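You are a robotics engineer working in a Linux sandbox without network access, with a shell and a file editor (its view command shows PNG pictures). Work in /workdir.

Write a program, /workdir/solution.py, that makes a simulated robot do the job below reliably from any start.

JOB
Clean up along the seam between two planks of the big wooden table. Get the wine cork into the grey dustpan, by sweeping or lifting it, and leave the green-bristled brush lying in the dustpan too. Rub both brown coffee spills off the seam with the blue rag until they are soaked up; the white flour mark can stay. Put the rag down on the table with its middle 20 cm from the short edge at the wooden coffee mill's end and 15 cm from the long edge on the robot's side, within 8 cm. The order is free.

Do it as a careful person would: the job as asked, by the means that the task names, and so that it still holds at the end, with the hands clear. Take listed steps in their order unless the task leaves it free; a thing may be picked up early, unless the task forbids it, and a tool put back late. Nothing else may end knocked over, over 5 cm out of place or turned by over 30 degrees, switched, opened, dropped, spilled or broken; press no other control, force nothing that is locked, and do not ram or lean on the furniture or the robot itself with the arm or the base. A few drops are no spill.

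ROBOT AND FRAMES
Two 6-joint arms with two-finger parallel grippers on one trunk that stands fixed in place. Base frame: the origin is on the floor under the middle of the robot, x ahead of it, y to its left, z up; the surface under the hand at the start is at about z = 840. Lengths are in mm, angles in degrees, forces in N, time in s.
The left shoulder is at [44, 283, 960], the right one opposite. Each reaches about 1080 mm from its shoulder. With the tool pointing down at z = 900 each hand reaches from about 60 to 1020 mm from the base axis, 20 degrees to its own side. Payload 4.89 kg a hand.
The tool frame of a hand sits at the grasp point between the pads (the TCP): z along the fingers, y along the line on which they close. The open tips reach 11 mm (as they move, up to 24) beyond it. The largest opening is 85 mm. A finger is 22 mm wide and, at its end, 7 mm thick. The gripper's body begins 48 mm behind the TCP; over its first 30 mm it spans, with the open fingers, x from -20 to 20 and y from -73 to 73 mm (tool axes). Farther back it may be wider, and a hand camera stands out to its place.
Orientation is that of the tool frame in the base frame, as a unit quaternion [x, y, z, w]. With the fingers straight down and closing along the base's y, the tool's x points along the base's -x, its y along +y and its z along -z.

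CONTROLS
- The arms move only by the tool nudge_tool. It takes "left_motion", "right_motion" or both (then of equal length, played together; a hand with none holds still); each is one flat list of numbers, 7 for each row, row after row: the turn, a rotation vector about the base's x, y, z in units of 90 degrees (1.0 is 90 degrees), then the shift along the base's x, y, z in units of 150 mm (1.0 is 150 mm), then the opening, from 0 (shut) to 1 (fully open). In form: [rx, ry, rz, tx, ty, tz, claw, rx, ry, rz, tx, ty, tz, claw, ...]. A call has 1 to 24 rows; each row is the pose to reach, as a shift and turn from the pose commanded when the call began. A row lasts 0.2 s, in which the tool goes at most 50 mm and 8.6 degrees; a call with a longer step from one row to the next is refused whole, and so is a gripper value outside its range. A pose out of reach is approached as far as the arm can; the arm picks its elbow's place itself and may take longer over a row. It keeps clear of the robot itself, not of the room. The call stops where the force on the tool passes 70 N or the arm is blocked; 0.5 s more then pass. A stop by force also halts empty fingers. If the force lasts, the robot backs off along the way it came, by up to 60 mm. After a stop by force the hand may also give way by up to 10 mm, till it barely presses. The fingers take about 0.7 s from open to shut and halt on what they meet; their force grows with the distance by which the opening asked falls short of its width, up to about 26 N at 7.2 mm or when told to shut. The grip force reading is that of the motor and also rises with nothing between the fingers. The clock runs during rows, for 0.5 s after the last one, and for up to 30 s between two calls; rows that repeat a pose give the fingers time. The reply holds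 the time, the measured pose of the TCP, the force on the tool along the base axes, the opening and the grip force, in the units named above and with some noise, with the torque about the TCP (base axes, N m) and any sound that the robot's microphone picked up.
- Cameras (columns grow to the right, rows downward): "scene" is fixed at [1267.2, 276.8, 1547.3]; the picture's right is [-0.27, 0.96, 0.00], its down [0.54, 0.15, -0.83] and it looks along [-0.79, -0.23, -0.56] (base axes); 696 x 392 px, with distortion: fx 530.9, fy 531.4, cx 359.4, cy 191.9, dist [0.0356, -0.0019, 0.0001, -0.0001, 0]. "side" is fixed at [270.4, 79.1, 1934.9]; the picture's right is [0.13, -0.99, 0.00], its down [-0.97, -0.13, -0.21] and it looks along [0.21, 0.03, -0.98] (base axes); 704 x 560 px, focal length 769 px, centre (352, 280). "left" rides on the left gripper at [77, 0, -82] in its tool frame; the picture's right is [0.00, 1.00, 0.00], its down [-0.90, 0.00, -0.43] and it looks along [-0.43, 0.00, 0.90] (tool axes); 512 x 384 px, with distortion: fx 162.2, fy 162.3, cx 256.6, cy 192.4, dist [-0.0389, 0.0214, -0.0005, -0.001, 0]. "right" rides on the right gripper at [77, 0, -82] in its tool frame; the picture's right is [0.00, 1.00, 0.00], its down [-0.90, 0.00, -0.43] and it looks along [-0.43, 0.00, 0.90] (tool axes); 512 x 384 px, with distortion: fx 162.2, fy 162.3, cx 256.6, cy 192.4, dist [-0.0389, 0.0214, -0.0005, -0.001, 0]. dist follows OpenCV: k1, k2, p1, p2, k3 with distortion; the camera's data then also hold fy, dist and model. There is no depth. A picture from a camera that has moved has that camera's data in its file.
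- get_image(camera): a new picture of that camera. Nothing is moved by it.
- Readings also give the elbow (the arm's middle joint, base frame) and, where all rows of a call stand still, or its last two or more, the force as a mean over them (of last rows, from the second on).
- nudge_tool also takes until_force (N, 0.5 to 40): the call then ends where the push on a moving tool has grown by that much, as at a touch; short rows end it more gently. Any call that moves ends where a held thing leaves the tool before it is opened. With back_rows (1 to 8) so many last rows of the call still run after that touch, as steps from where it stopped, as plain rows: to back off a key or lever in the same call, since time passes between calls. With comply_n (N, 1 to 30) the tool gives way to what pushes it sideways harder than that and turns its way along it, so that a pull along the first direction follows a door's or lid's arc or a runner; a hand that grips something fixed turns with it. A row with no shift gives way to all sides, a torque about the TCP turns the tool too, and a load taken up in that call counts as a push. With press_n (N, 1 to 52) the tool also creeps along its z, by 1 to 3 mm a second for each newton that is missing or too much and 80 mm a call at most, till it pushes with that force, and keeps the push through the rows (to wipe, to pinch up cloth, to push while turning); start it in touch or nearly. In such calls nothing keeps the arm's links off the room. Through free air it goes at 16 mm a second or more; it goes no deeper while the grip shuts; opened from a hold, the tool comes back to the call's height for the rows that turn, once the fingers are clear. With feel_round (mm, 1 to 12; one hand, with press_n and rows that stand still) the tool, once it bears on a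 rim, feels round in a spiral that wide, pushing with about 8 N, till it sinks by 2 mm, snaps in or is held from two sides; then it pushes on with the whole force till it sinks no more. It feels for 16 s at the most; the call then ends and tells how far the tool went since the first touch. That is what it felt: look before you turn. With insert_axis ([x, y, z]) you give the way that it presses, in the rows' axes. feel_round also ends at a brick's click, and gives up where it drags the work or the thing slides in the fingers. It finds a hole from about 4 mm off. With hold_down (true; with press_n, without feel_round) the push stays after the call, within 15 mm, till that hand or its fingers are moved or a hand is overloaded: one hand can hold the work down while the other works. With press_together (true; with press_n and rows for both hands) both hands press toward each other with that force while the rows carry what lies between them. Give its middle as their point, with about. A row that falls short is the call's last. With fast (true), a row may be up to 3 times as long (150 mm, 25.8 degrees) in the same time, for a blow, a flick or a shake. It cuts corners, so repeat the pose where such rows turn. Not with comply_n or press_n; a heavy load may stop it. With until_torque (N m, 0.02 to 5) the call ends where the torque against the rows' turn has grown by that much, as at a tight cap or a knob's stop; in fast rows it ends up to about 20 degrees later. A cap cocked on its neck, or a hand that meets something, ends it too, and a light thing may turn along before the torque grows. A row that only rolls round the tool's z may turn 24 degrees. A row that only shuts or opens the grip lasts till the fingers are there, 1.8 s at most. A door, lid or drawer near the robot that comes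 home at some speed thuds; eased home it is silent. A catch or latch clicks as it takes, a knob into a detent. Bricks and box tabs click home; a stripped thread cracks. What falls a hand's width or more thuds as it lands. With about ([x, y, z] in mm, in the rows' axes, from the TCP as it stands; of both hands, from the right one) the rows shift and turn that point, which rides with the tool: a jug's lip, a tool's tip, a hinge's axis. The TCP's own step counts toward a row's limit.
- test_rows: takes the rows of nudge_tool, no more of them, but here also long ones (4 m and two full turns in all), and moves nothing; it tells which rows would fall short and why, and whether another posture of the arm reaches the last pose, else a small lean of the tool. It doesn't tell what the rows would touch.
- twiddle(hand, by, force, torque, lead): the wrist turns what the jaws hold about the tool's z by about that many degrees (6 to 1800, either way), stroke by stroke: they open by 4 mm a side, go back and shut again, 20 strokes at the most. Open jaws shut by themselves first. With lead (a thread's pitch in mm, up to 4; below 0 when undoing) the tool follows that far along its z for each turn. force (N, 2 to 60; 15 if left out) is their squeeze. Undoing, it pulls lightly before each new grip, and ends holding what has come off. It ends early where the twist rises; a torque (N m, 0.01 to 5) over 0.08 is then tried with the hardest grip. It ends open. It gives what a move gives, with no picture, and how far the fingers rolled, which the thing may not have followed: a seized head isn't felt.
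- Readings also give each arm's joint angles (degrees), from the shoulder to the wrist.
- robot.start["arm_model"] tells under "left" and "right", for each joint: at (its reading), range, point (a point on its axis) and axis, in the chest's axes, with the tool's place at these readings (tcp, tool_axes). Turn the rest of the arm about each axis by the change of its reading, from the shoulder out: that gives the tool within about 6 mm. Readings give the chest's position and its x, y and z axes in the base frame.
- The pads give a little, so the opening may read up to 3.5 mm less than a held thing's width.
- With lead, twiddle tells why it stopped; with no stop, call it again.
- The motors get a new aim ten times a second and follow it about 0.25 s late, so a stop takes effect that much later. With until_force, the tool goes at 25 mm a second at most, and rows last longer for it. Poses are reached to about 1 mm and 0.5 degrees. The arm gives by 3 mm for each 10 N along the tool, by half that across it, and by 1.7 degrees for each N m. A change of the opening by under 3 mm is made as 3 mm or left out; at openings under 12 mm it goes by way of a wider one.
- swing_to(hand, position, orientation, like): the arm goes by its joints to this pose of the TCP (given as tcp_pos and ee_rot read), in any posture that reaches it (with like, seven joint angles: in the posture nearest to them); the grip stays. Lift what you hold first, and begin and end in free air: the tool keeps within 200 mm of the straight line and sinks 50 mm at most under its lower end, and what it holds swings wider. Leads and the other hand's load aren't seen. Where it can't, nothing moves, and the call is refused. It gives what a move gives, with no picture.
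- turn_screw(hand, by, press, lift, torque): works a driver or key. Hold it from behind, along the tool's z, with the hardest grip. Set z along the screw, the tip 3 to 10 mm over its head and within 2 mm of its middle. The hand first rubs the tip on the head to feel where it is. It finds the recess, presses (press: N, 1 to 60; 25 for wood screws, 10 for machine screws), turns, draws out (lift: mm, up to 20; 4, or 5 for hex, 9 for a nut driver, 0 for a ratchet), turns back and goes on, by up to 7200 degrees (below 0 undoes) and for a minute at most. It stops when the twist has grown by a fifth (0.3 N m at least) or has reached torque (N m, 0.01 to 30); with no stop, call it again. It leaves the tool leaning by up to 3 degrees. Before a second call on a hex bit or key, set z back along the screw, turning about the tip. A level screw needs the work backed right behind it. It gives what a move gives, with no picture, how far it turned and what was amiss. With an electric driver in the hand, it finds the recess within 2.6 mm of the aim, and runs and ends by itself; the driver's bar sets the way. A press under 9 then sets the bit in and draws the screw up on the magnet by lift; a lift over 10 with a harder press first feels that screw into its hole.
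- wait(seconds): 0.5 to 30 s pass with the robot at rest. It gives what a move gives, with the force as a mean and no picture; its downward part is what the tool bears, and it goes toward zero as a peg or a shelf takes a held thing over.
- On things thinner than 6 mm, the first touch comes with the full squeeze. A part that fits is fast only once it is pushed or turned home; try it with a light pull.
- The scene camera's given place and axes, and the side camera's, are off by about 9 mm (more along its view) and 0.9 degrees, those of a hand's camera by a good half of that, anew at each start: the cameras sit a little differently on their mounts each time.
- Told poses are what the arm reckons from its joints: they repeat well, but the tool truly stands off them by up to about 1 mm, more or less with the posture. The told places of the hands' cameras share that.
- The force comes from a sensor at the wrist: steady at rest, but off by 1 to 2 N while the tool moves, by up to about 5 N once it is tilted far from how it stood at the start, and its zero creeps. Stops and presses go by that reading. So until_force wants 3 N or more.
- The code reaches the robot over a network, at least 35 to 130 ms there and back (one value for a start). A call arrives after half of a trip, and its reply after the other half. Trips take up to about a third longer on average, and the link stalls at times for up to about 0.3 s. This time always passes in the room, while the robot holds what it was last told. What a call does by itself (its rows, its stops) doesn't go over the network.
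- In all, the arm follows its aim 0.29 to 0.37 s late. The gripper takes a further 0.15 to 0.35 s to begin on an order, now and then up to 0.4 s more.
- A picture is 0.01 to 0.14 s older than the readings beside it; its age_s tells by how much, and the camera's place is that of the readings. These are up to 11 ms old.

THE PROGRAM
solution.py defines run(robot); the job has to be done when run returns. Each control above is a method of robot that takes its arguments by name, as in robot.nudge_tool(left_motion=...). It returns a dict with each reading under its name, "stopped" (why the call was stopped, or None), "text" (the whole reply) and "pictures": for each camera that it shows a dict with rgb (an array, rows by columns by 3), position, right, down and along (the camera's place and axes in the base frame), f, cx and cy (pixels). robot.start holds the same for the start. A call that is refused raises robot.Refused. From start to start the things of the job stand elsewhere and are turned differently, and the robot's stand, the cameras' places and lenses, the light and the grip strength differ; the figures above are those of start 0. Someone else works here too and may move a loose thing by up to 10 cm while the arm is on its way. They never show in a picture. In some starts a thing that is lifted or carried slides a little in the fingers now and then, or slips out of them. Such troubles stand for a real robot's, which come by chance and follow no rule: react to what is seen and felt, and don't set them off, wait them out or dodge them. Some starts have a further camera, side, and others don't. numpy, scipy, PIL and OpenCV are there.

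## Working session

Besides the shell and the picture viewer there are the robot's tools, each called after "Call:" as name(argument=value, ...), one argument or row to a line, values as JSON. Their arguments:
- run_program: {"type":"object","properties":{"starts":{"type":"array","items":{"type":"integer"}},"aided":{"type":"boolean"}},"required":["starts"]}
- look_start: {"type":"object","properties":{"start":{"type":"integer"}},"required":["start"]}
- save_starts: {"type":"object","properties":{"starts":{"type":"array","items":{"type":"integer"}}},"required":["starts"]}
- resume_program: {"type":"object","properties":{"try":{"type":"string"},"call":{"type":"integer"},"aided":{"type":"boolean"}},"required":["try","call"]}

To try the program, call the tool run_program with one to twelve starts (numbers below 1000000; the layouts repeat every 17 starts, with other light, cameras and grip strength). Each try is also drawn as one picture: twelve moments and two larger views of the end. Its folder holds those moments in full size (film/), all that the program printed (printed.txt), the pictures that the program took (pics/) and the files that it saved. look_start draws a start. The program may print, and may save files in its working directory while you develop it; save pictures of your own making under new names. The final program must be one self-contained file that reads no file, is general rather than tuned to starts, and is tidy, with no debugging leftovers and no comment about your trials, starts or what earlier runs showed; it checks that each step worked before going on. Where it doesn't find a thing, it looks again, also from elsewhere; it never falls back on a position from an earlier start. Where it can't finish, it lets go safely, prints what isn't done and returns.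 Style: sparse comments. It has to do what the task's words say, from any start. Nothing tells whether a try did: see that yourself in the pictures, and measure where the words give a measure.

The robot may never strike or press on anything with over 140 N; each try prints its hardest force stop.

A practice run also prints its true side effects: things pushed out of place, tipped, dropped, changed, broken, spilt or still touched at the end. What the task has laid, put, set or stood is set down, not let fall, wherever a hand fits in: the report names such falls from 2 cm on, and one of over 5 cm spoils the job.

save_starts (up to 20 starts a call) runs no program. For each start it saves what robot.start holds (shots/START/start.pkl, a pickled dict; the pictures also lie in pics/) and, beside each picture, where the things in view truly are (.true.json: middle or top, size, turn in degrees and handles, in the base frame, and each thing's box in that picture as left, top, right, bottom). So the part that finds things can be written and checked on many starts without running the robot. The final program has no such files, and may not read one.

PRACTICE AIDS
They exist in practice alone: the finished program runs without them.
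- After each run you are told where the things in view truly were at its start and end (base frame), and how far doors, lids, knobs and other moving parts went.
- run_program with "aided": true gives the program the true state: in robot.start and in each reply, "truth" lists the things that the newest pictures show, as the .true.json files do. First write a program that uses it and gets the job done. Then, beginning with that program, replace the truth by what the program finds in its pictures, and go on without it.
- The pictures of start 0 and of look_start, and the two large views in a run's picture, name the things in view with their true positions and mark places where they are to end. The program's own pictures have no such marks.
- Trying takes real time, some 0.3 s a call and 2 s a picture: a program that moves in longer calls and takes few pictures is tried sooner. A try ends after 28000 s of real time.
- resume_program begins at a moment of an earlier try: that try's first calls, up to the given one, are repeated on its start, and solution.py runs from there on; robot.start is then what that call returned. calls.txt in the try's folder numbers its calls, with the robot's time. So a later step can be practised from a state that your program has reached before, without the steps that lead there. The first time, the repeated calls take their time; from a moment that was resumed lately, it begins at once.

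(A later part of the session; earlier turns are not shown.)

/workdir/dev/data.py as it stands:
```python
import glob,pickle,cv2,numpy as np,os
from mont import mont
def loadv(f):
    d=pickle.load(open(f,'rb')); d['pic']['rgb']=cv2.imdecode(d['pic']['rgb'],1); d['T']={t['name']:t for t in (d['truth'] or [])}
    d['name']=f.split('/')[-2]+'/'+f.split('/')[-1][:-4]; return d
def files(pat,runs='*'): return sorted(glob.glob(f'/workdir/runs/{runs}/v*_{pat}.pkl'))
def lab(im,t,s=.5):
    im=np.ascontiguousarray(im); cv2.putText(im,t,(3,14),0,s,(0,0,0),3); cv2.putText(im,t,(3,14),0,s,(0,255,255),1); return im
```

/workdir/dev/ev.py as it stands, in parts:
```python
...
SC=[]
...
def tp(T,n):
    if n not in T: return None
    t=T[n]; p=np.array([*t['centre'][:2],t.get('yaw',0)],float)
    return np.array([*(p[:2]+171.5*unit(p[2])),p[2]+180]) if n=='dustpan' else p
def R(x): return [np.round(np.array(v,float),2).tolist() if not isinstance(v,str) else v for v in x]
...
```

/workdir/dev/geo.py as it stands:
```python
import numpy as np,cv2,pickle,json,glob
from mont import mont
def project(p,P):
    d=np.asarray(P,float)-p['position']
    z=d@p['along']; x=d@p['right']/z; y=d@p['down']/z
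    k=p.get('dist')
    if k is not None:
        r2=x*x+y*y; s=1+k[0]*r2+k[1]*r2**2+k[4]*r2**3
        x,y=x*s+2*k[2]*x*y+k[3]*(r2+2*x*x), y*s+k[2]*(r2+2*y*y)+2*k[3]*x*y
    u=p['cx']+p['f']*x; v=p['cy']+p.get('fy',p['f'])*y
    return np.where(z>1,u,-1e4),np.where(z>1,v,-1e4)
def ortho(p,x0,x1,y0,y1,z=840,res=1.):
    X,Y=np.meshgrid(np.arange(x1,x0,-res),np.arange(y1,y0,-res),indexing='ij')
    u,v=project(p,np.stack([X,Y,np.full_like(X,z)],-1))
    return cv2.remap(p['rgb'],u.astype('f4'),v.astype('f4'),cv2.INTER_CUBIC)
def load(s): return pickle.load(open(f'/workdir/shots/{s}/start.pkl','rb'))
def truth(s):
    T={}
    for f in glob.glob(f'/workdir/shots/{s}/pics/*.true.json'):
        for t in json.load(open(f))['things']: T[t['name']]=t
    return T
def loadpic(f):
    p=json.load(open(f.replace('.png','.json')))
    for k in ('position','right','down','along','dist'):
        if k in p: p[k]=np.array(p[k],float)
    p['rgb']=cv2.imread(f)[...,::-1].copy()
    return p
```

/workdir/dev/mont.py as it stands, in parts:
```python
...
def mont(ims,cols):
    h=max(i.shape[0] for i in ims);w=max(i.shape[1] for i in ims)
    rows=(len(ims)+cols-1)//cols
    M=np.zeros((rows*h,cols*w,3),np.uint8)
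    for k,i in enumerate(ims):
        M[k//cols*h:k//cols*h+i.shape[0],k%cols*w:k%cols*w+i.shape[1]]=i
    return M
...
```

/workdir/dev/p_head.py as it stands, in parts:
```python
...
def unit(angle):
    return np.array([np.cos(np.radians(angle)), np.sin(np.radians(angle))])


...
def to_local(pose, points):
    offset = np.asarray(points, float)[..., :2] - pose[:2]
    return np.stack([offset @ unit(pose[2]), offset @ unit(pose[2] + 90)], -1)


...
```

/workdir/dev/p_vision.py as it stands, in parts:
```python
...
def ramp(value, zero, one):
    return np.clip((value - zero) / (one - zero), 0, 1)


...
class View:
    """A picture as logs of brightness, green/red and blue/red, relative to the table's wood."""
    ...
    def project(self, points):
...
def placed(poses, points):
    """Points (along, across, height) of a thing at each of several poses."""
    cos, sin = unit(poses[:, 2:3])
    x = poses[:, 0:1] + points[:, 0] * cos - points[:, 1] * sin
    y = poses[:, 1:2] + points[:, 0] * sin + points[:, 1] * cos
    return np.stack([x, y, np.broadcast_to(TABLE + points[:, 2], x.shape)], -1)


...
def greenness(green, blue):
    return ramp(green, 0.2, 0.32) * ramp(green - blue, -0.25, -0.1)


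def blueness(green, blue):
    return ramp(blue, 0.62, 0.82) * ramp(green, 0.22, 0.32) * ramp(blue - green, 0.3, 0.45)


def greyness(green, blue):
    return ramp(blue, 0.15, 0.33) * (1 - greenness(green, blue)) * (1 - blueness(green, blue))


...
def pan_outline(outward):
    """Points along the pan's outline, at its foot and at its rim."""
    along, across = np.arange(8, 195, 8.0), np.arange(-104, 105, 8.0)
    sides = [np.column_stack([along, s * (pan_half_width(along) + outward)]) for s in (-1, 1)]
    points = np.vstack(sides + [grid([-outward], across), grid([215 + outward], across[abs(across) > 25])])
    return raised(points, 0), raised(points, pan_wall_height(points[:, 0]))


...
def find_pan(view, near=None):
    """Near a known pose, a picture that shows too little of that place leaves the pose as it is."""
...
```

Call:
run_program(
  starts=[204,205,206,207,209,211,213,214,215,218,219,220],
)

```text
start 204: the program ran to its end; ended at 231 s after 103 calls; force stops 0; side effects: none; picture: runs/011_start204/film.png
truly, at the start (base frame, mm): cork middle [596.0, 2.0, 850.0], turned -165.0 degrees; dustpan middle [500.0, 308.0, 872.0], turned -90.0 degrees; pastry brush middle [499.0, -146.0, 846.0], turned -139.0 degrees; blue rag middle [767.0, -258.0, 841.0], its own corners [[880.0, -347.0, 841.0], [858.0, -151.0, 841.0], [661.0, -172.0, 841.0], [683.0, -368.0, 841.0]], 100% lying open; preparing table top [830.0, 680.0, 840.0], turned 90.0 degrees; walnut middle [802.0, 252.0, 857.0], turned -166.0 degrees; nut bowl middle [830.0, 270.0, 859.0], turned 90.0 degrees; walnut middle [830.0, 303.0, 857.0], turned 86.0 degrees; walnut middle [845.0, 261.0, 859.0], turned -31.0 degrees
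truly, at the end (base frame, mm): cork middle [554.0, 297.0, 854.0], turned -90.0 degrees; dustpan middle [500.0, 308.0, 872.0], turned -90.0 degrees; pastry brush middle [493.0, 239.0, 850.0], turned 146.0 degrees; blue rag middle [538.0, -190.0, 853.0], its own corners [[575.0, -171.0, 843.0], [619.0, -177.0, 841.0], [462.0, -189.0, 841.0], [503.0, -200.0, 842.0]], 26% lying open
truly, parts that move: coffee mill drawer slides from 0 (shut) to 70 (open) mm: 0 at the start, 0 to 0 on the way, 0 at the end
Done: cork into the dustpan
Done: brush into the dustpan
Done: spills rubbed off
Done: rag put down

start 205: the program ran to its end; ended at 237 s after 101 calls; force stops 0; side effects: none; picture: runs/011_start205/film.png
truly, at the start (base frame, mm): cork middle [646.0, 7.0, 850.0], turned -98.0 degrees; dustpan middle [500.0, 308.0, 872.0], turned -90.0 degrees; pastry brush middle [426.0, -160.0, 846.0], turned 67.0 degrees; blue rag middle [767.0, -258.0, 841.0], its own corners [[880.0, -347.0, 841.0], [858.0, -151.0, 841.0], [661.0, -172.0, 841.0], [683.0, -368.0, 841.0]], 100% lying open; preparing table top [830.0, 680.0, 840.0], turned 90.0 degrees; walnut middle [802.0, 252.0, 857.0], turned -166.0 degrees
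truly, at the end (base frame, mm): cork middle [549.0, 294.0, 854.0], turned -91.0 degrees; dustpan middle [500.0, 308.0, 872.0], turned -90.0 degrees; pastry brush middle [499.0, 245.0, 849.0], turned 144.0 degrees; blue rag middle [535.0, -179.0, 851.0], its own corners [[566.0, -224.0, 845.0], [612.0, -178.0, 841.0], [500.0, -157.0, 841.0], [478.0, -202.0, 845.0]], 32% lying open
truly, parts that move: coffee mill drawer slides from 0 (shut) to 70 (open) mm: 0 at the start, 0 to 0 on the way, 0 at the end
Done: cork into the dustpan
Done: brush into the dustpan
Done: spills rubbed off
Done: rag put down

start 206: the program ran to its end; ended at 342 s after 158 calls; force stops 0; side effects: none; picture: runs/011_start206/film.png
truly, at the start (base frame, mm): cork middle [537.0, 63.0, 850.0], turned -103.0 degrees; dustpan middle [450.0, 358.0, 872.0], turned -90.0 degrees; pastry brush middle [490.0, -124.0, 846.0], turned -175.0 degrees; blue rag middle [717.0, -208.0, 841.0], its own corners [[830.0, -297.0, 841.0], [808.0, -101.0, 841.0], [611.0, -122.0, 841.0], [633.0, -318.0, 841.0]], 100% lying open; preparing table top [780.0, 730.0, 840.0], turned 90.0 degrees; walnut middle [752.0, 302.0, 857.0], turned -166.0 degrees; nut bowl middle [780.0, 320.0, 859.0], turned 90.0 degrees
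truly, at the end (base frame, mm): cork middle [476.0, 377.0, 854.0], turned -84.0 degrees; dustpan middle [433.0, 375.0, 872.0], turned -84.0 degrees; pastry brush middle [453.0, 318.0, 849.0], turned 147.0 degrees; blue rag middle [478.0, -129.0, 854.0], its own corners [[505.0, -177.0, 854.0], [552.0, -112.0, 843.0], [467.0, -95.0, 841.0], [419.0, -168.0, 842.0]], 30% lying open; preparing table top [780.0, 730.0, 840.0], turned 90.0 degrees; orange half middle [750.0, 585.0, 871.0], turned 90.0 degrees; orange half middle [750.0, 675.0, 871.0], turned 90.0 degrees; fruit board middle [750.0, 630.0, 847.0], turned 94.0 degrees
truly, parts that move: coffee mill crank turns from 0 (shut) to 360 (open) degrees: 0 at the start, 0 to 0 on the way, 0 at the end; coffee mill drawer slides from 0 (shut) to 70 (open) mm: 0 at the start, 0 to 0 on the way, 0 at the end
Not done: cork into the dustpan (the pan is not where it was)
Done: brush into the dustpan
Done: spills rubbed off
Done: rag put down

start 207: the program ran to its end; ended at 248 s after 105 calls; force stops 0; side effects: none; picture: runs/011_start207/film.png
truly, at the start (base frame, mm): cork middle [543.0, 18.0, 850.0], turned -5.0 degrees; dustpan middle [500.0, 358.0, 872.0], turned -90.0 degrees; pastry brush middle [463.0, -219.0, 846.0], turned -40.0 degrees; blue rag middle [767.0, -208.0, 841.0], its own corners [[880.0, -297.0, 841.0], [858.0, -101.0, 841.0], [661.0, -122.0, 841.0], [683.0, -318.0, 841.0]], 100% lying open; preparing table top [830.0, 730.0, 840.0], turned 90.0 degrees
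truly, at the end (base frame, mm): cork middle [555.0, 348.0, 854.0], turned -91.0 degrees; dustpan middle [499.0, 358.0, 872.0], turned -91.0 degrees; pastry brush middle [493.0, 294.0, 849.0], turned 145.0 degrees; blue rag middle [525.0, -148.0, 852.0], its own corners [[591.0, -163.0, 846.0], [558.0, -97.0, 841.0], [466.0, -105.0, 845.0], [465.0, -188.0, 842.0]], 32% lying open; preparing table top [830.0, 730.0, 840.0], turned 90.0 degrees
truly, parts that move: coffee mill drawer slides from 0 (shut) to 70 (open) mm: 0 at the start, 0 to 0 on the way, 0 at the end
Done: cork into the dustpan
Done: brush into the dustpan
Done: spills rubbed off
Done: rag put down

start 209: the program ran to its end; ended at 257 s after 110 calls; force stops 0; side effects: none; picture: runs/011_start209/film.png
truly, at the start (base frame, mm): cork middle [546.0, 39.0, 850.0], turned 168.0 degrees; dustpan middle [450.0, 308.0, 872.0], turned -90.0 degrees; pastry brush middle [408.0, -84.0, 846.0], turned 5.0 degrees; blue rag middle [717.0, -258.0, 841.0], its own corners [[830.0, -347.0, 841.0], [808.0, -151.0, 841.0], [611.0, -172.0, 841.0], [633.0, -368.0, 841.0]], 100% lying open; preparing table top [780.0, 680.0, 840.0], turned 90.0 degrees; walnut middle [752.0, 252.0, 857.0], turned -166.0 degrees; nut bowl middle [780.0, 270.0, 859.0], turned 90.0 degrees; walnut middle [780.0, 303.0, 857.0], turned 86.0 degrees; walnut middle [795.0, 261.0, 859.0], turned -31.0 degrees
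truly, at the end (base frame, mm): cork middle [496.0, 290.0, 854.0], turned 91.0 degrees; dustpan middle [450.0, 308.0, 872.0], turned -90.0 degrees; pastry brush middle [450.0, 243.0, 850.0], turned 143.0 degrees; blue rag middle [474.0, -178.0, 854.0], its own corners [[494.0, -206.0, 841.0], [530.0, -171.0, 841.0], [407.0, -184.0, 841.0], [430.0, -185.0, 841.0]], 28% lying open; preparing table top [780.0, 680.0, 840.0], turned 90.0 degrees; orange half middle [750.0, 535.0, 871.0], turned 90.0 degrees; orange half middle [750.0, 625.0, 871.0], turned 90.0 degrees; fruit board middle [750.0, 580.0, 847.0], turned 94.0 degrees
truly, parts that move: coffee mill drawer slides from 0 (shut) to 70 (open) mm: 0 at the start, 0 to 0 on the way, 0 at the end
Done: cork into the dustpan
Done: brush into the dustpan
Done: spills rubbed off
Done: rag put down

start 211: the program ran to its end; ended at 236 s after 109 calls; force stops 0; side effects: none; picture: runs/011_start211/film.png
truly, at the start (base frame, mm): cork middle [536.0, 73.0, 850.0], turned 128.0 degrees; dustpan middle [450.0, 358.0, 872.0], turned -90.0 degrees; pastry brush middle [385.0, -122.0, 846.0], turned 66.0 degrees; blue rag middle [717.0, -208.0, 841.0], its own corners [[830.0, -297.0, 841.0], [808.0, -101.0, 841.0], [611.0, -122.0, 841.0], [633.0, -318.0, 841.0]], 100% lying open; preparing table top [780.0, 730.0, 840.0], turned 90.0 degrees; walnut middle [752.0, 302.0, 857.0], turned -166.0 degrees; walnut middle [780.0, 353.0, 857.0], turned 86.0 degrees; nut bowl middle [780.0, 320.0, 859.0], turned 90.0 degrees; walnut middle [795.0, 311.0, 859.0], turned -31.0 degrees; orange half middle [750.0, 585.0, 871.0], turned 90.0 degrees; fruit board middle [750.0, 630.0, 847.0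], turned 94.0 degrees; bean jug middle [904.0, -222.0, 896.0], turned -70.0 degrees; dry crust middle [920.0, 127.0, 855.0], turned -180.0 degrees; orange half middle [750.0, 675.0, 871.0], turned 90.0 degrees; dry crust middle [896.0, 84.0, 855.0], turned -58.0 degrees
truly, at the end (base frame, mm): cork middle [499.0, 339.0, 854.0], turned 90.0 degrees; dustpan middle [449.0, 357.0, 872.0], turned -91.0 degrees; pastry brush middle [450.0, 295.0, 849.0], turned 145.0 degrees; blue rag middle [488.0, -136.0, 853.0], its own corners [[502.0, -155.0, 841.0], [548.0, -133.0, 842.0], [424.0, -123.0, 841.0], [440.0, -126.0, 849.0]], 24% lying open; preparing table top [780.0, 730.0, 840.0], turned 90.0 degrees; orange half middle [750.0, 585.0, 871.0], turned 90.0 degrees; orange half middle [750.0, 675.0, 871.0], turned 90.0 degrees; fruit board middle [750.0, 630.0, 847.0], turned 94.0 degrees
truly, parts that move: coffee mill drawer slides from 0 (shut) to 70 (open) mm: 0 at the start, 0 to 0 on the way, 0 at the end; coffee mill crank turns from 0 (shut) to 360 (open) degrees: 0 at the start, 0 to 0 on the way, 0 at the end
Done: cork into the dustpan
Done: brush into the dustpan
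Done: spills rubbed off
Done: rag put down

start 213: the program ran to its end; ended at 247 s after 105 calls; force stops 0; side effects: none; picture: runs/011_start213/film.png
truly, at the start (base frame, mm): cork middle [494.0, 13.0, 850.0], turned 124.0 degrees; dustpan middle [474.0, 271.0, 872.0], turned -117.0 degrees; pastry brush middle [450.0, -198.0, 846.0], turned -89.0 degrees; blue rag middle [717.0, -308.0, 841.0], its own corners [[830.0, -397.0, 841.0], [808.0, -201.0, 841.0], [611.0, -222.0, 841.0], [633.0, -418.0, 841.0]], 100% lying open; walnut middle [752.0, 202.0, 857.0], turned -166.0 degrees; bean jug middle [904.0, -322.0, 896.0], turned -70.0 degrees
truly, at the end (base frame, mm): cork middle [509.0, 236.0, 854.0], turned 63.0 degrees; dustpan middle [474.0, 271.0, 872.0], turned -117.0 degrees; pastry brush middle [453.0, 225.0, 849.0], turned -63.0 degrees; blue rag middle [495.0, -221.0, 853.0], its own corners [[521.0, -222.0, 841.0], [549.0, -169.0, 841.0], [445.0, -196.0, 844.0], [453.0, -245.0, 846.0]], 26% lying open; orange half middle [750.0, 575.0, 871.0], turned 90.0 degrees; orange half middle [750.0, 485.0, 871.0], turned 90.0 degrees; juice glass middle [750.0, 710.0, 881.0], turned 90.0 degrees; fruit board middle [750.0, 530.0, 847.0], turned 94.0 degrees
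truly, parts that move: coffee mill crank turns from 0 (shut) to 360 (open) degrees: 0 at the start, 0 to 0 on the way, 0 at the end; coffee mill drawer slides from 0 (shut) to 70 (open) mm: 0 at the start, 0 to 0 on the way, 0 at the end
Done: cork into the dustpan
Done: brush into the dustpan
Done: spills rubbed off
Done: rag put down

start 214: the program ran to its end; ended at 236 s after 102 calls; force stops 0; side effects: none; picture: runs/011_start214/film.png
truly, at the start (base frame, mm): cork middle [517.0, -46.0, 850.0], turned -168.0 degrees; dustpan middle [500.0, 308.0, 872.0], turned -90.0 degrees; pastry brush middle [472.0, -228.0, 846.0], turned -150.0 degrees; blue rag middle [767.0, -258.0, 841.0], its own corners [[880.0, -347.0, 841.0], [858.0, -151.0, 841.0], [661.0, -172.0, 841.0], [683.0, -368.0, 841.0]], 100% lying open; preparing table top [830.0, 680.0, 840.0], turned 90.0 degrees; walnut middle [802.0, 252.0, 857.0], turned -166.0 degrees; bean jug middle [954.0, -272.0, 896.0], turned -70.0 degrees
truly, at the end (base frame, mm): cork middle [541.0, 304.0, 854.0], turned -90.0 degrees; dustpan middle [499.0, 308.0, 872.0], turned -90.0 degrees; pastry brush middle [505.0, 252.0, 849.0], turned 145.0 degrees; blue rag middle [535.0, -174.0, 852.0], its own corners [[555.0, -169.0, 844.0], [570.0, -164.0, 841.0], [470.0, -148.0, 854.0], [514.0, -168.0, 844.0]], 26% lying open; preparing table top [830.0, 680.0, 840.0], turned 90.0 degrees
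truly, parts that move: coffee mill drawer slides from 0 (shut) to 70 (open) mm: 0 at the start, 0 to 0 on the way, 0 at the end
Done: cork into the dustpan
Done: brush into the dustpan
Done: spills rubbed off
Done: rag put down

start 215: the program ran to its end; ended at 249 s after 104 calls; force stops 0; side effects: none; picture: runs/011_start215/film.png
truly, at the start (base frame, mm): cork middle [663.0, -100.0, 850.0], turned -6.0 degrees; dustpan middle [550.0, 358.0, 872.0], turned -90.0 degrees; pastry brush middle [590.0, -239.0, 846.0], turned -8.0 degrees; blue rag middle [817.0, -208.0, 841.0], its own corners [[930.0, -297.0, 841.0], [908.0, -101.0, 841.0], [711.0, -122.0, 841.0], [733.0, -318.0, 841.0]], 100% lying open; preparing table top [880.0, 730.0, 840.0], turned 90.0 degrees; walnut middle [852.0, 302.0, 857.0], turned -166.0 degrees
truly, at the end (base frame, mm): cork middle [600.0, 343.0, 854.0], turned -90.0 degrees; dustpan middle [550.0, 358.0, 872.0], turned -90.0 degrees; pastry brush middle [551.0, 295.0, 850.0], turned 141.0 degrees; blue rag middle [582.0, -129.0, 851.0], its own corners [[630.0, -145.0, 849.0], [639.0, -92.0, 841.0], [552.0, -107.0, 843.0], [522.0, -136.0, 841.0]], 36% lying open; preparing table top [880.0, 730.0, 840.0], turned 90.0 degrees
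truly, parts that move: coffee mill drawer slides from 0 (shut) to 70 (open) mm: 0 at the start, 0 to 0 on the way, 0 at the end
Done: cork into the dustpan
Done: brush into the dustpan
Done: spills rubbed off
Done: rag put down

start 218: the program ran to its end; ended at 236 s after 101 calls; force stops 0; side effects: none; picture: runs/011_start218/film.png
truly, at the start (base frame, mm): cork middle [516.0, -54.0, 850.0], turned 107.0 degrees; dustpan middle [500.0, 308.0, 872.0], turned -90.0 degrees; pastry brush middle [507.0, -170.0, 846.0], turned -148.0 degrees; blue rag middle [767.0, -258.0, 841.0], its own corners [[880.0, -347.0, 841.0], [858.0, -151.0, 841.0], [661.0, -172.0, 841.0], [683.0, -368.0, 841.0]], 100% lying open; preparing table top [830.0, 680.0, 840.0], turned 90.0 degrees; walnut middle [802.0, 252.0, 857.0], turned -166.0 degrees; nut bowl middle [830.0, 270.0, 859.0], turned 90.0 degrees; walnut middle [830.0, 303.0, 857.0], turned 86.0 degrees; walnut middle [845.0, 261.0, 859.0], turned -31.0 degrees
truly, at the end (base frame, mm): cork middle [553.0, 290.0, 854.0], turned 89.0 degrees; dustpan middle [500.0, 308.0, 872.0], turned -90.0 degrees; pastry brush middle [497.0, 249.0, 849.0], turned 146.0 degrees; blue rag middle [528.0, -179.0, 852.0], its own corners [[555.0, -167.0, 841.0], [556.0, -153.0, 846.0], [488.0, -118.0, 842.0], [461.0, -189.0, 848.0]], 29% lying open
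truly, parts that move: coffee mill drawer slides from 0 (shut) to 70 (open) mm: 0 at the start, 0 to 0 on the way, 0 at the end
Done: cork into the dustpan
Done: brush into the dustpan
Done: spills rubbed off
Done: rag put down

start 219: the program ran to its end; ended at 246 s after 106 calls; force stops 0; side effects: none; picture: runs/011_start219/film.png
truly, at the start (base frame, mm): cork middle [602.0, -28.0, 850.0], turned 59.0 degrees; dustpan middle [550.0, 358.0, 872.0], turned -90.0 degrees; pastry brush middle [501.0, -239.0, 846.0], turned -82.0 degrees; blue rag middle [817.0, -208.0, 841.0], its own corners [[930.0, -297.0, 841.0], [908.0, -101.0, 841.0], [711.0, -122.0, 841.0], [733.0, -318.0, 841.0]], 100% lying open; preparing table top [880.0, 730.0, 840.0], turned 90.0 degrees
truly, at the end (base frame, mm): cork middle [600.0, 346.0, 854.0], turned 90.0 degrees; dustpan middle [550.0, 358.0, 872.0], turned -90.0 degrees; pastry brush middle [559.0, 297.0, 850.0], turned -38.0 degrees; blue rag middle [586.0, -127.0, 851.0], its own corners [[632.0, -141.0, 853.0], [647.0, -111.0, 841.0], [555.0, -103.0, 842.0], [527.0, -155.0, 842.0]], 29% lying open; preparing table top [880.0, 730.0, 840.0], turned 90.0 degrees
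truly, parts that move: coffee mill drawer slides from 0 (shut) to 70 (open) mm: 0 at the start, 0 to 0 on the way, 0 at the end
Done: cork into the dustpan
Done: brush into the dustpan
Done: spills rubbed off
Done: rag put down

start 220: the program ran to its end; ended at 255 s after 112 calls; force stops 0; side effects: none; picture: runs/011_start220/film.png
truly, at the start (base frame, mm): cork middle [516.0, 63.0, 850.0], turned -46.0 degrees; dustpan middle [500.0, 308.0, 872.0], turned -90.0 degrees; pastry brush middle [460.0, -153.0, 846.0], turned -175.0 degrees; blue rag middle [767.0, -258.0, 841.0], its own corners [[880.0, -347.0, 841.0], [858.0, -151.0, 841.0], [661.0, -172.0, 841.0], [683.0, -368.0, 841.0]], 100% lying open; preparing table top [830.0, 680.0, 840.0], turned 90.0 degrees; walnut middle [802.0, 252.0, 857.0], turned -166.0 degrees; walnut middle [830.0, 303.0, 857.0], turned 86.0 degrees; nut bowl middle [830.0, 270.0, 859.0], turned 90.0 degrees; walnut middle [845.0, 261.0, 859.0], turned -31.0 degrees; orange half middle [800.0, 535.0, 871.0], turned 90.0 degrees; fruit board middle [800.0, 580.0, 847.0], turned 94.0 degrees; orange half middle [800.0, 625.0, 871.0], turned 90.0 degrees
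truly, at the end (base frame, mm): cork middle [543.0, 295.0, 854.0], turned -90.0 degrees; dustpan middle [499.0, 308.0, 872.0], turned -90.0 degrees; pastry brush middle [495.0, 241.0, 850.0], turned 143.0 degrees; blue rag middle [519.0, -197.0, 852.0], its own corners [[570.0, -212.0, 841.0], [571.0, -149.0, 841.0], [492.0, -149.0, 854.0], [476.0, -211.0, 841.0]], 29% lying open; preparing table top [830.0, 680.0, 840.0], turned 90.0 degrees
truly, parts that move: coffee mill drawer slides from 0 (shut) to 70 (open) mm: 0 at the start, 0 to 0 on the way, 0 at the end
Done: cork into the dustpan
Done: brush into the dustpan
Done: spills rubbed off
Done: rag put down
```

View /workdir/runs/011_start206/film.png

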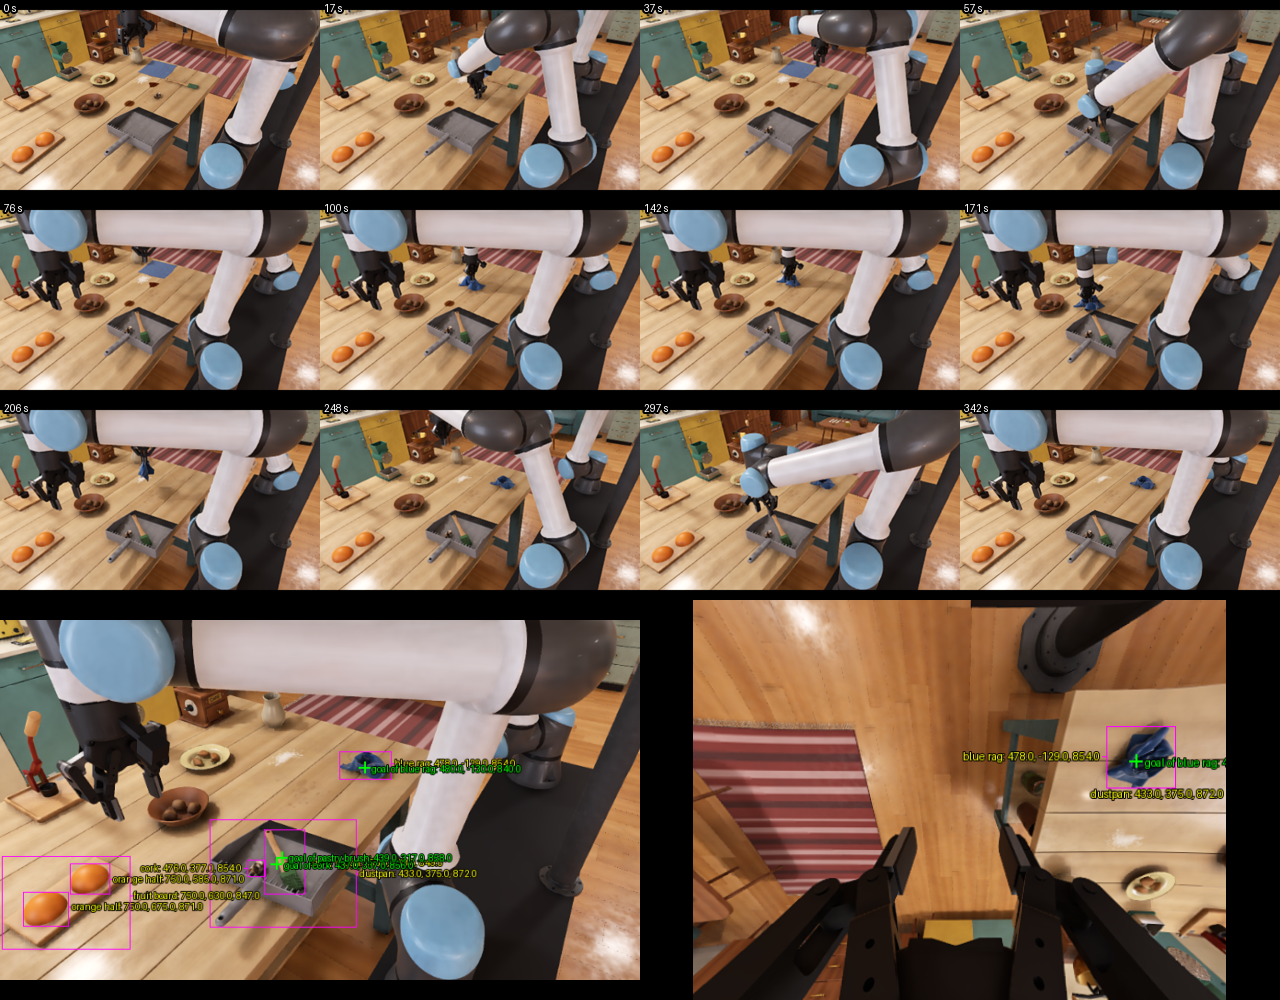

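```bash
cd /workdir; ls runs/011_start206 runs/011_start206/film; ls runs/011_start206/pics | tr '\n' ' '; echo; cut -c1-110 runs/011_start206/calls.txt | sed -n '1,6p;60,160p'; cat runs/011_start206/pics/$(ls runs/011_start206/pics | grep json | tail -1)
```

```text
runs/011_start206:
calls.txt
film
film.png
pics
printed.txt
solution.py

runs/011_start206/film:
00_0s.png
01_17s.png
02_37s.png
03_57s.png
04_76s.png
05_100s.png
06_142s.png
07_171s.png
08_206s.png
09_248s.png
10_297s.png
11_342s.png
000_left.json 000_left.png 000_right.json 000_right.png 000_scene.json 000_scene.png 000_side.json 000_side.png 004_left.json 004_left.png 006_left.json 006_left.png 009_left.json 009_left.png 017_left.json 017_left.png 020_left.json 020_left.png 022_left.json 022_left.png 028_left.json 028_left.png 031_left.json 031_left.png 033_left.json 033_left.png 036_left.json 036_left.png 043_left.json 043_left.png 045_left.json 045_left.png 047_left.json 047_left.png 053_left.json 053_left.png 059_right.json 059_right.png 061_right.json 061_right.png 064_right.json 064_right.png 067_right.json 067_right.png 070_right.json 070_right.png 096_right.json 096_right.png 114_right.json 114_right.png 123_right.json 123_right.png 126_left.json 126_left.png 129_left.json 129_left.png 132_left.json 132_left.png 134_left.json 134_left.png 138_left.json 138_left.png 140_left.json 140_left.png 142_left.json 142_left.png 145_left.json 145_left.png 148_left.json 148_left.png 151_left.json 151_left.png 153_left.json 153_left.png 157_left.json 157_left.png 159_left.json 159_left.png 162_left.json 162_left.png 164_left.json 164_left.png 167_left.json 167_left.png 170_left.json 170_left.png 172_left.json 172_left.png 175_left.json 175_left.png 178_left.json 178_left.png 181_left.json 181_left.png 183_left.json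 183_left.png 187_left.json 187_left.png 189_left.json 189_left.png 
1 3.5 s nudge_tool
2 5.8 s nudge_tool
3 5.9 s get_image
4 9.9 s nudge_tool
5 10.0 s get_image
6 11.8 s nudge_tool
60 93.7 s nudge_tool
61 95.8 s nudge_tool
62 98.2 s nudge_tool
63 100.1 s nudge_tool
64 103.2 s nudge_tool
65 108.7 s nudge_tool
66 114.2 s nudge_tool
67 119.7 s nudge_tool
68 125.2 s nudge_tool
69 130.8 s nudge_tool
70 136.3 s nudge_tool
71 141.8 s nudge_tool
72 147.3 s nudge_tool
73 151.8 s nudge_tool
74 153.9 s nudge_tool
75 157.0 s nudge_tool
76 157.1 s get_image
77 160.2 s nudge_tool
78 162.2 s nudge_tool
79 165.3 s nudge_tool
80 170.8 s nudge_tool
81 176.3 s nudge_tool
82 181.8 s nudge_tool
83 187.3 s nudge_tool
84 192.9 s nudge_tool
85 198.4 s nudge_tool
86 200.3 s nudge_tool
87 202.4 s nudge_tool
88 205.5 s nudge_tool
89 205.6 s get_image
90 208.7 s nudge_tool
91 210.6 s nudge_tool
92 213.7 s nudge_tool
93 214.6 s nudge_tool
94 216.5 s nudge_tool
95 218.8 s nudge_tool
96 219.7 s nudge_tool
97 219.8 s get_image
98 223.5 s nudge_tool
99 227.5 s nudge_tool
100 227.6 s get_image
101 232.0 s nudge_tool
102 232.1 s get_image
103 233.6 s nudge_tool
104 237.5 s nudge_tool
105 237.6 s get_image
106 242.0 s nudge_tool
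107 242.1 s get_image
108 243.7 s nudge_tool
109 247.6 s nudge_tool
110 247.7 s get_image
111 250.4 s nudge_tool
112 250.6 s get_image
113 254.7 s nudge_tool
114 254.8 s get_image
115 256.4 s nudge_tool
116 260.3 s nudge_tool
117 260.4 s get_image
118 264.5 s nudge_tool
119 264.6 s get_image
120 266.2 s nudge_tool
121 270.1 s nudge_tool
122 270.2 s get_image
123 274.4 s nudge_tool
124 274.5 s get_image
125 276.1 s nudge_tool
126 280.0 s nudge_tool
127 280.1 s get_image
128 284.4 s nudge_tool
129 284.5 s get_image
130 286.1 s nudge_tool
131 290.0 s nudge_tool
132 290.1 s get_image
133 292.9 s nudge_tool
134 293.0 s get_image
135 297.1 s nudge_tool
136 297.2 s get_image
137 298.8 s nudge_tool
138 302.7 s nudge_tool
139 302.8 s get_image
140 307.0 s nudge_tool
141 307.1 s get_image
142 308.6 s nudge_tool
143 312.6 s nudge_tool
144 312.6 s get_image
145 316.8 s nudge_tool
146 316.9 s get_image
147 318.5 s nudge_tool
148 323.2 s nudge_tool
149 323.4 s get_image
150 328.6 s nudge_tool
151 328.7 s get_image
152 330.2 s nudge_tool
153 334.1 s nudge_tool
154 334.2 s get_image
155 337.4 s nudge_tool
156 337.5 s get_image
157 339.1 s nudge_tool
158 341.8 s nudge_tool
{"position": [396.6, 361.6, 1071.0], "right": [0.5511, 0.8345, -0.0001], "down": [0.7535, -0.4977, 0.4294], "along": [0.3583, -0.2367, -0.9031], "f": 162.2, "cx": 256.6, "cy": 192.4, "fy": 162.3, "dist": [-0.0389, 0.0214, -0.0005, -0.001, 0], "model": "radial", "age_s": 0.117}
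```

```bash
cd /workdir/dev; cat > panv2.py <<'E'
from ev import *
import json
from PIL import Image
def pic(run,n):
    f=glob.glob(f'/workdir/runs/{run}/pics/{n:03d}_*.json')[0]; p=json.load(open(f)); p['rgb']=np.array(Image.open(f[:-4]+'png').convert('RGB'))
    for k in('position','right','down','along'): p[k]=np.array(p[k])
    return p
def handof(p,width):
    y=p['right']; M=np.array([[0,1,0],[-0.9028,0,-0.43],[-0.43,0,0.9028]]); Rm=np.column_stack([p['right'],p['down'],p['along']])@M
    r=Rotation.from_matrix(Rm); return p['position']-r.apply([77,0,-82]),r,width
if __name__=='__main__':
    run='011_start206'; t=np.array([*(np.array([433,375])+171.5*unit(-84)),96.])
    p0=pic(run,4); w=View(p0,None,handof(p0,0)).wood; ims=[]; near=None
    for n,wd in ((126,0),(129,55),(134,55),(187,55)):
        P=pic(run,n); v=View(P,w,handof(P,wd)); SC.clear(); p=find_pan(v,near); print(n,t,p,R(SC[-1][1:]),w,v.wood)
        if near is None: near=p
        im=np.ascontiguousarray(P['rgb'][...,::-1])
        for pose,col in((t,(0,255,0)),(p,(0,0,255))):
            if pose is None: continue
            for pts in pan_outline(0):
                for u in v.project(placed(pose[None],pts))[0]: cv2.circle(im,tuple(int(x) for x in u),1,col,-1)
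        light, green, blue = np.moveaxis(v.colour, -1, 0)
        grey = greyness(green, blue); grey = np.maximum(grey, ramp(light, -1.0, -1.4) * ramp(blue, -0.1, 0.1))
        sure = v.free * ramp(light, 0.4, 0.15) * (1 - np.maximum(greenness(green, blue), blueness(green, blue)))
        dark = ramp(light, -0.55, -0.85)
        ims+= [lab(im,str(n)),np.uint8(np.dstack([grey*dark*sure,grey*(1-dark)*sure,(1-grey)*sure])*255)]
    cv2.imwrite('o.png',mont(ims,4))
E
python panv2.py
```

```text
126 [450.92663145 204.43949494  96.        ] [460.25  207.75   96.375] [0.91, 0.88] [ 5.045217  -0.2240179 -0.5446701] [ 4.977474   -0.22203496 -0.5421769 ]
129 [450.92663145 204.43949494  96.        ] None [0.59, 0.53] [ 5.045217  -0.2240179 -0.5446701] [ 5.0368958  -0.21317759 -0.5214522 ]
134 [450.92663145 204.43949494  96.        ] None [0.61, 0.53] [ 5.045217  -0.2240179 -0.5446701] [ 5.0212126  -0.21316738 -0.5215714 ]
187 [450.92663145 204.43949494  96.        ] [461.    207.75   96.625] [0.89, 0.87] [ 5.045217  -0.2240179 -0.5446701] [ 4.9924636  -0.22154015 -0.5424126 ]
```

View /workdir/dev/o.png

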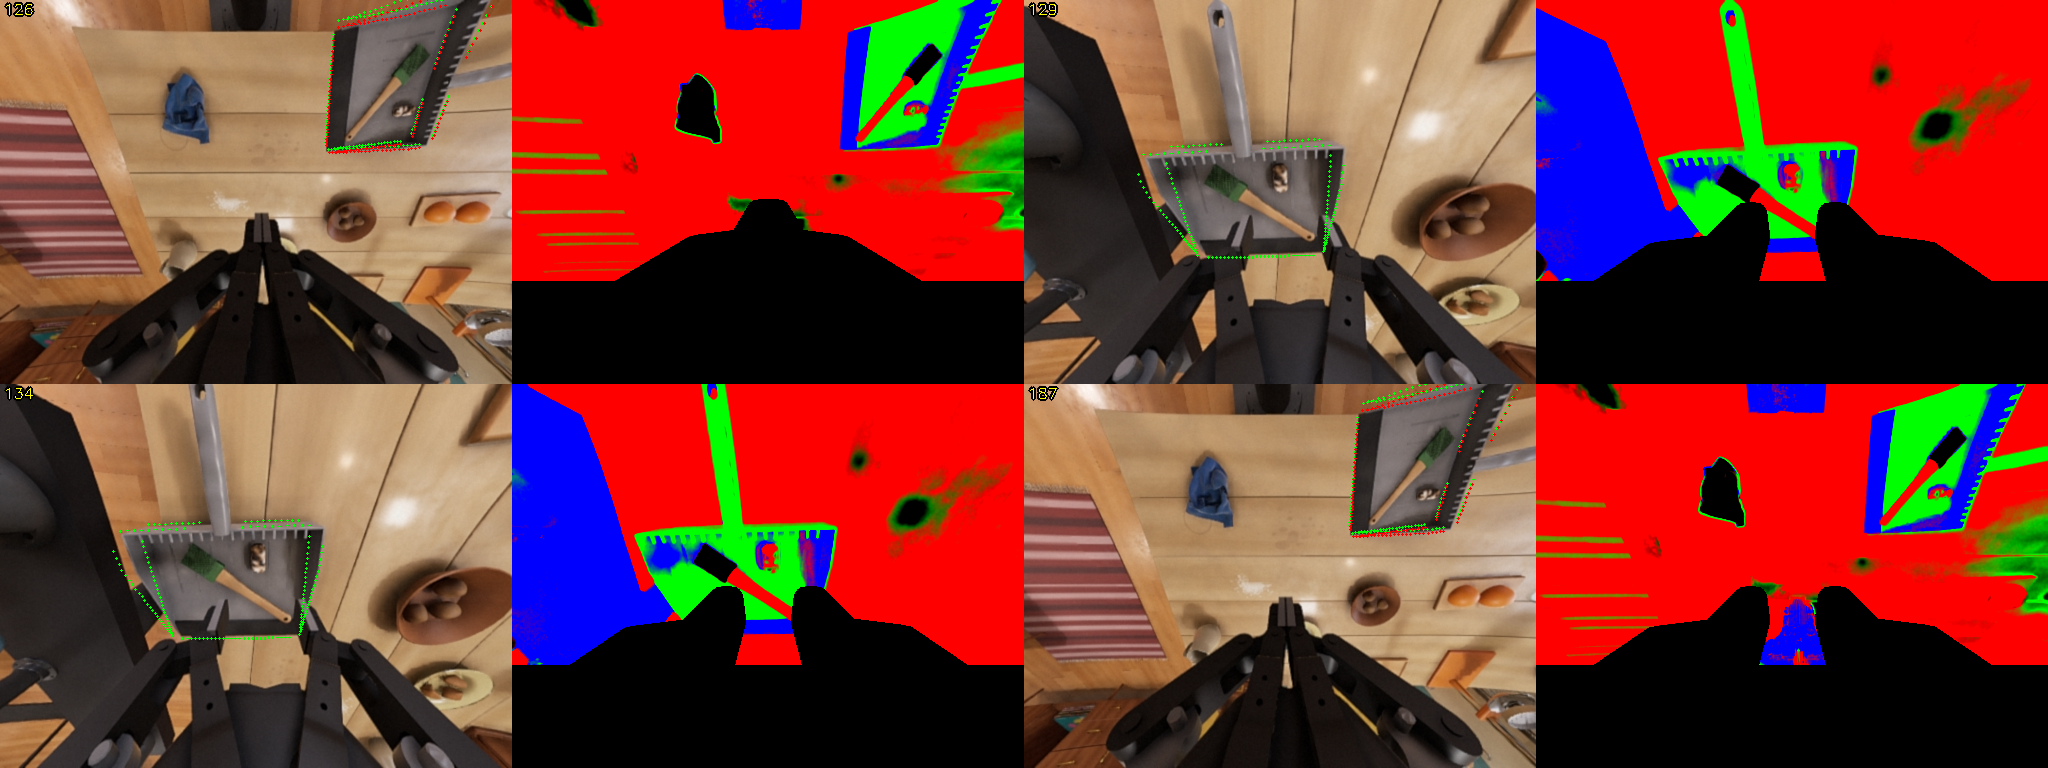

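```bash
cd /workdir/dev; cat > geo2.py <<'E'
from ev import *
for run in sorted(glob.glob('/workdir/runs/009_*')+glob.glob('/workdir/runs/008_*')):
    fs=sorted(glob.glob(run+'/v*looksat.pkl')); d=loadv(fs[-1]); d0=loadv(fs[-2])
    sp=d['spills'][0]; pan=d['places']['pan']; t=tp(d0['T'],'dustpan'); t2=tp(d['T'],'dustpan')
    a,b=to_local(pan,sp).T; at,bt=to_local(t,sp).T
    print(run[-8:],'est across',np.round([abs(b).min(),abs(b).max()]),'along',np.round([a.min(),a.max()]),'| true pan',np.round([abs(bt).min(),abs(bt).max()]),np.round([at.min(),at.max()]),'area',len(sp)*4,'moved',np.round(t2-t,0))
E
python geo2.py
cat > panv3.py <<'E'
from panv2 import *
run='011_start206'; p0=pic(run,4); w=View(p0,None,handof(p0,0)).wood
v=View(pic(run,129),w,handof(pic(run,129),55))
for nm,(x,y) in dict(trunk=(70,150),trunk2=(110,220),lip=(255,246),floorshadow=(165,180),wall=(312,185),floor=(240,190),post=(30,100)).items(): print(nm,np.round(v.colour[y-2:y+3,x-2:x+3].mean((0,1)),2))
E
python panv3.py
```

```text
_start17 est across [152. 194.] along [-30.  16.] | true pan [152. 194.] [-20.  26.] area 1688 moved [0. 0. 0.]
_start26 est across [295. 348.] along [-144.  -82.] | true pan [294. 347.] [-142.  -80.] area 2204 moved [0. 0. 0.]
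_start28 est across [155. 205.] along [-229. -181.] | true pan [156. 206.] [-226. -178.] area 1712 moved [0. 0. 0.]
start103 est across [158. 202.] along [-30.  16.] | true pan [160. 204.] [-22.  24.] area 1720 moved [0. 0. 0.]
start104 est across [161. 205.] along [-30.  14.] | true pan [158. 202.] [-24.  20.] area 1680 moved [0. 0. 0.]
start105 est across [150. 197.] along [-23.  25.] | true pan [150. 196.] [-20.  28.] area 1796 moved [-9.  6. -1.]
start106 est across [156. 202.] along [-29.  17.] | true pan [152. 198.] [-24.  22.] area 1764 moved [0. 0. 0.]
start107 est across [157. 201.] along [-16.  30.] | true pan [154. 198.] [-10.  36.] area 1780 moved [0. 0. 0.]
start108 est across [142. 188.] along [-14.  34.] | true pan [150. 196.] [-16.  32.] area 1884 moved [0. 0. 0.]
start109 est across [164. 212.] along [-24.  24.] | true pan [160. 208.] [-20.  28.] area 1944 moved [0. 0. 0.]
start110 est across [163. 209.] along [-22.  26.] | true pan [162. 208.] [-16.  32.] area 1896 moved [0. 0. 0.]
start112 est across [151. 195.] along [-16.  30.] | true pan [152. 196.] [-22.  24.] area 1732 moved [-10.   0.  -2.]
start114 est across [149. 195.] along [-17.  33.] | true pan [152. 198.] [-18.  32.] area 1840 moved [-5.  0. -1.]
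start115 est across [162. 206.] along [-21.  27.] | true pan [156. 200.] [-14.  34.] area 1820 moved [0. 0. 0.]
start117 est across [145. 201.] along [-244. -184.] | true pan [154. 210.] [-242. -182.] area 2340 moved [0. 0. 0.]
trunk [-1.9   0.07  0.39]
trunk2 [-1.7   0.05  0.35]
lip [-1.18  0.12  0.36]
floorshadow [-0.7   0.11  0.38]
wall [-1.    0.07  0.33]
floor [-0.4   0.11  0.38]
post [-1.61  0.11  0.43]
```

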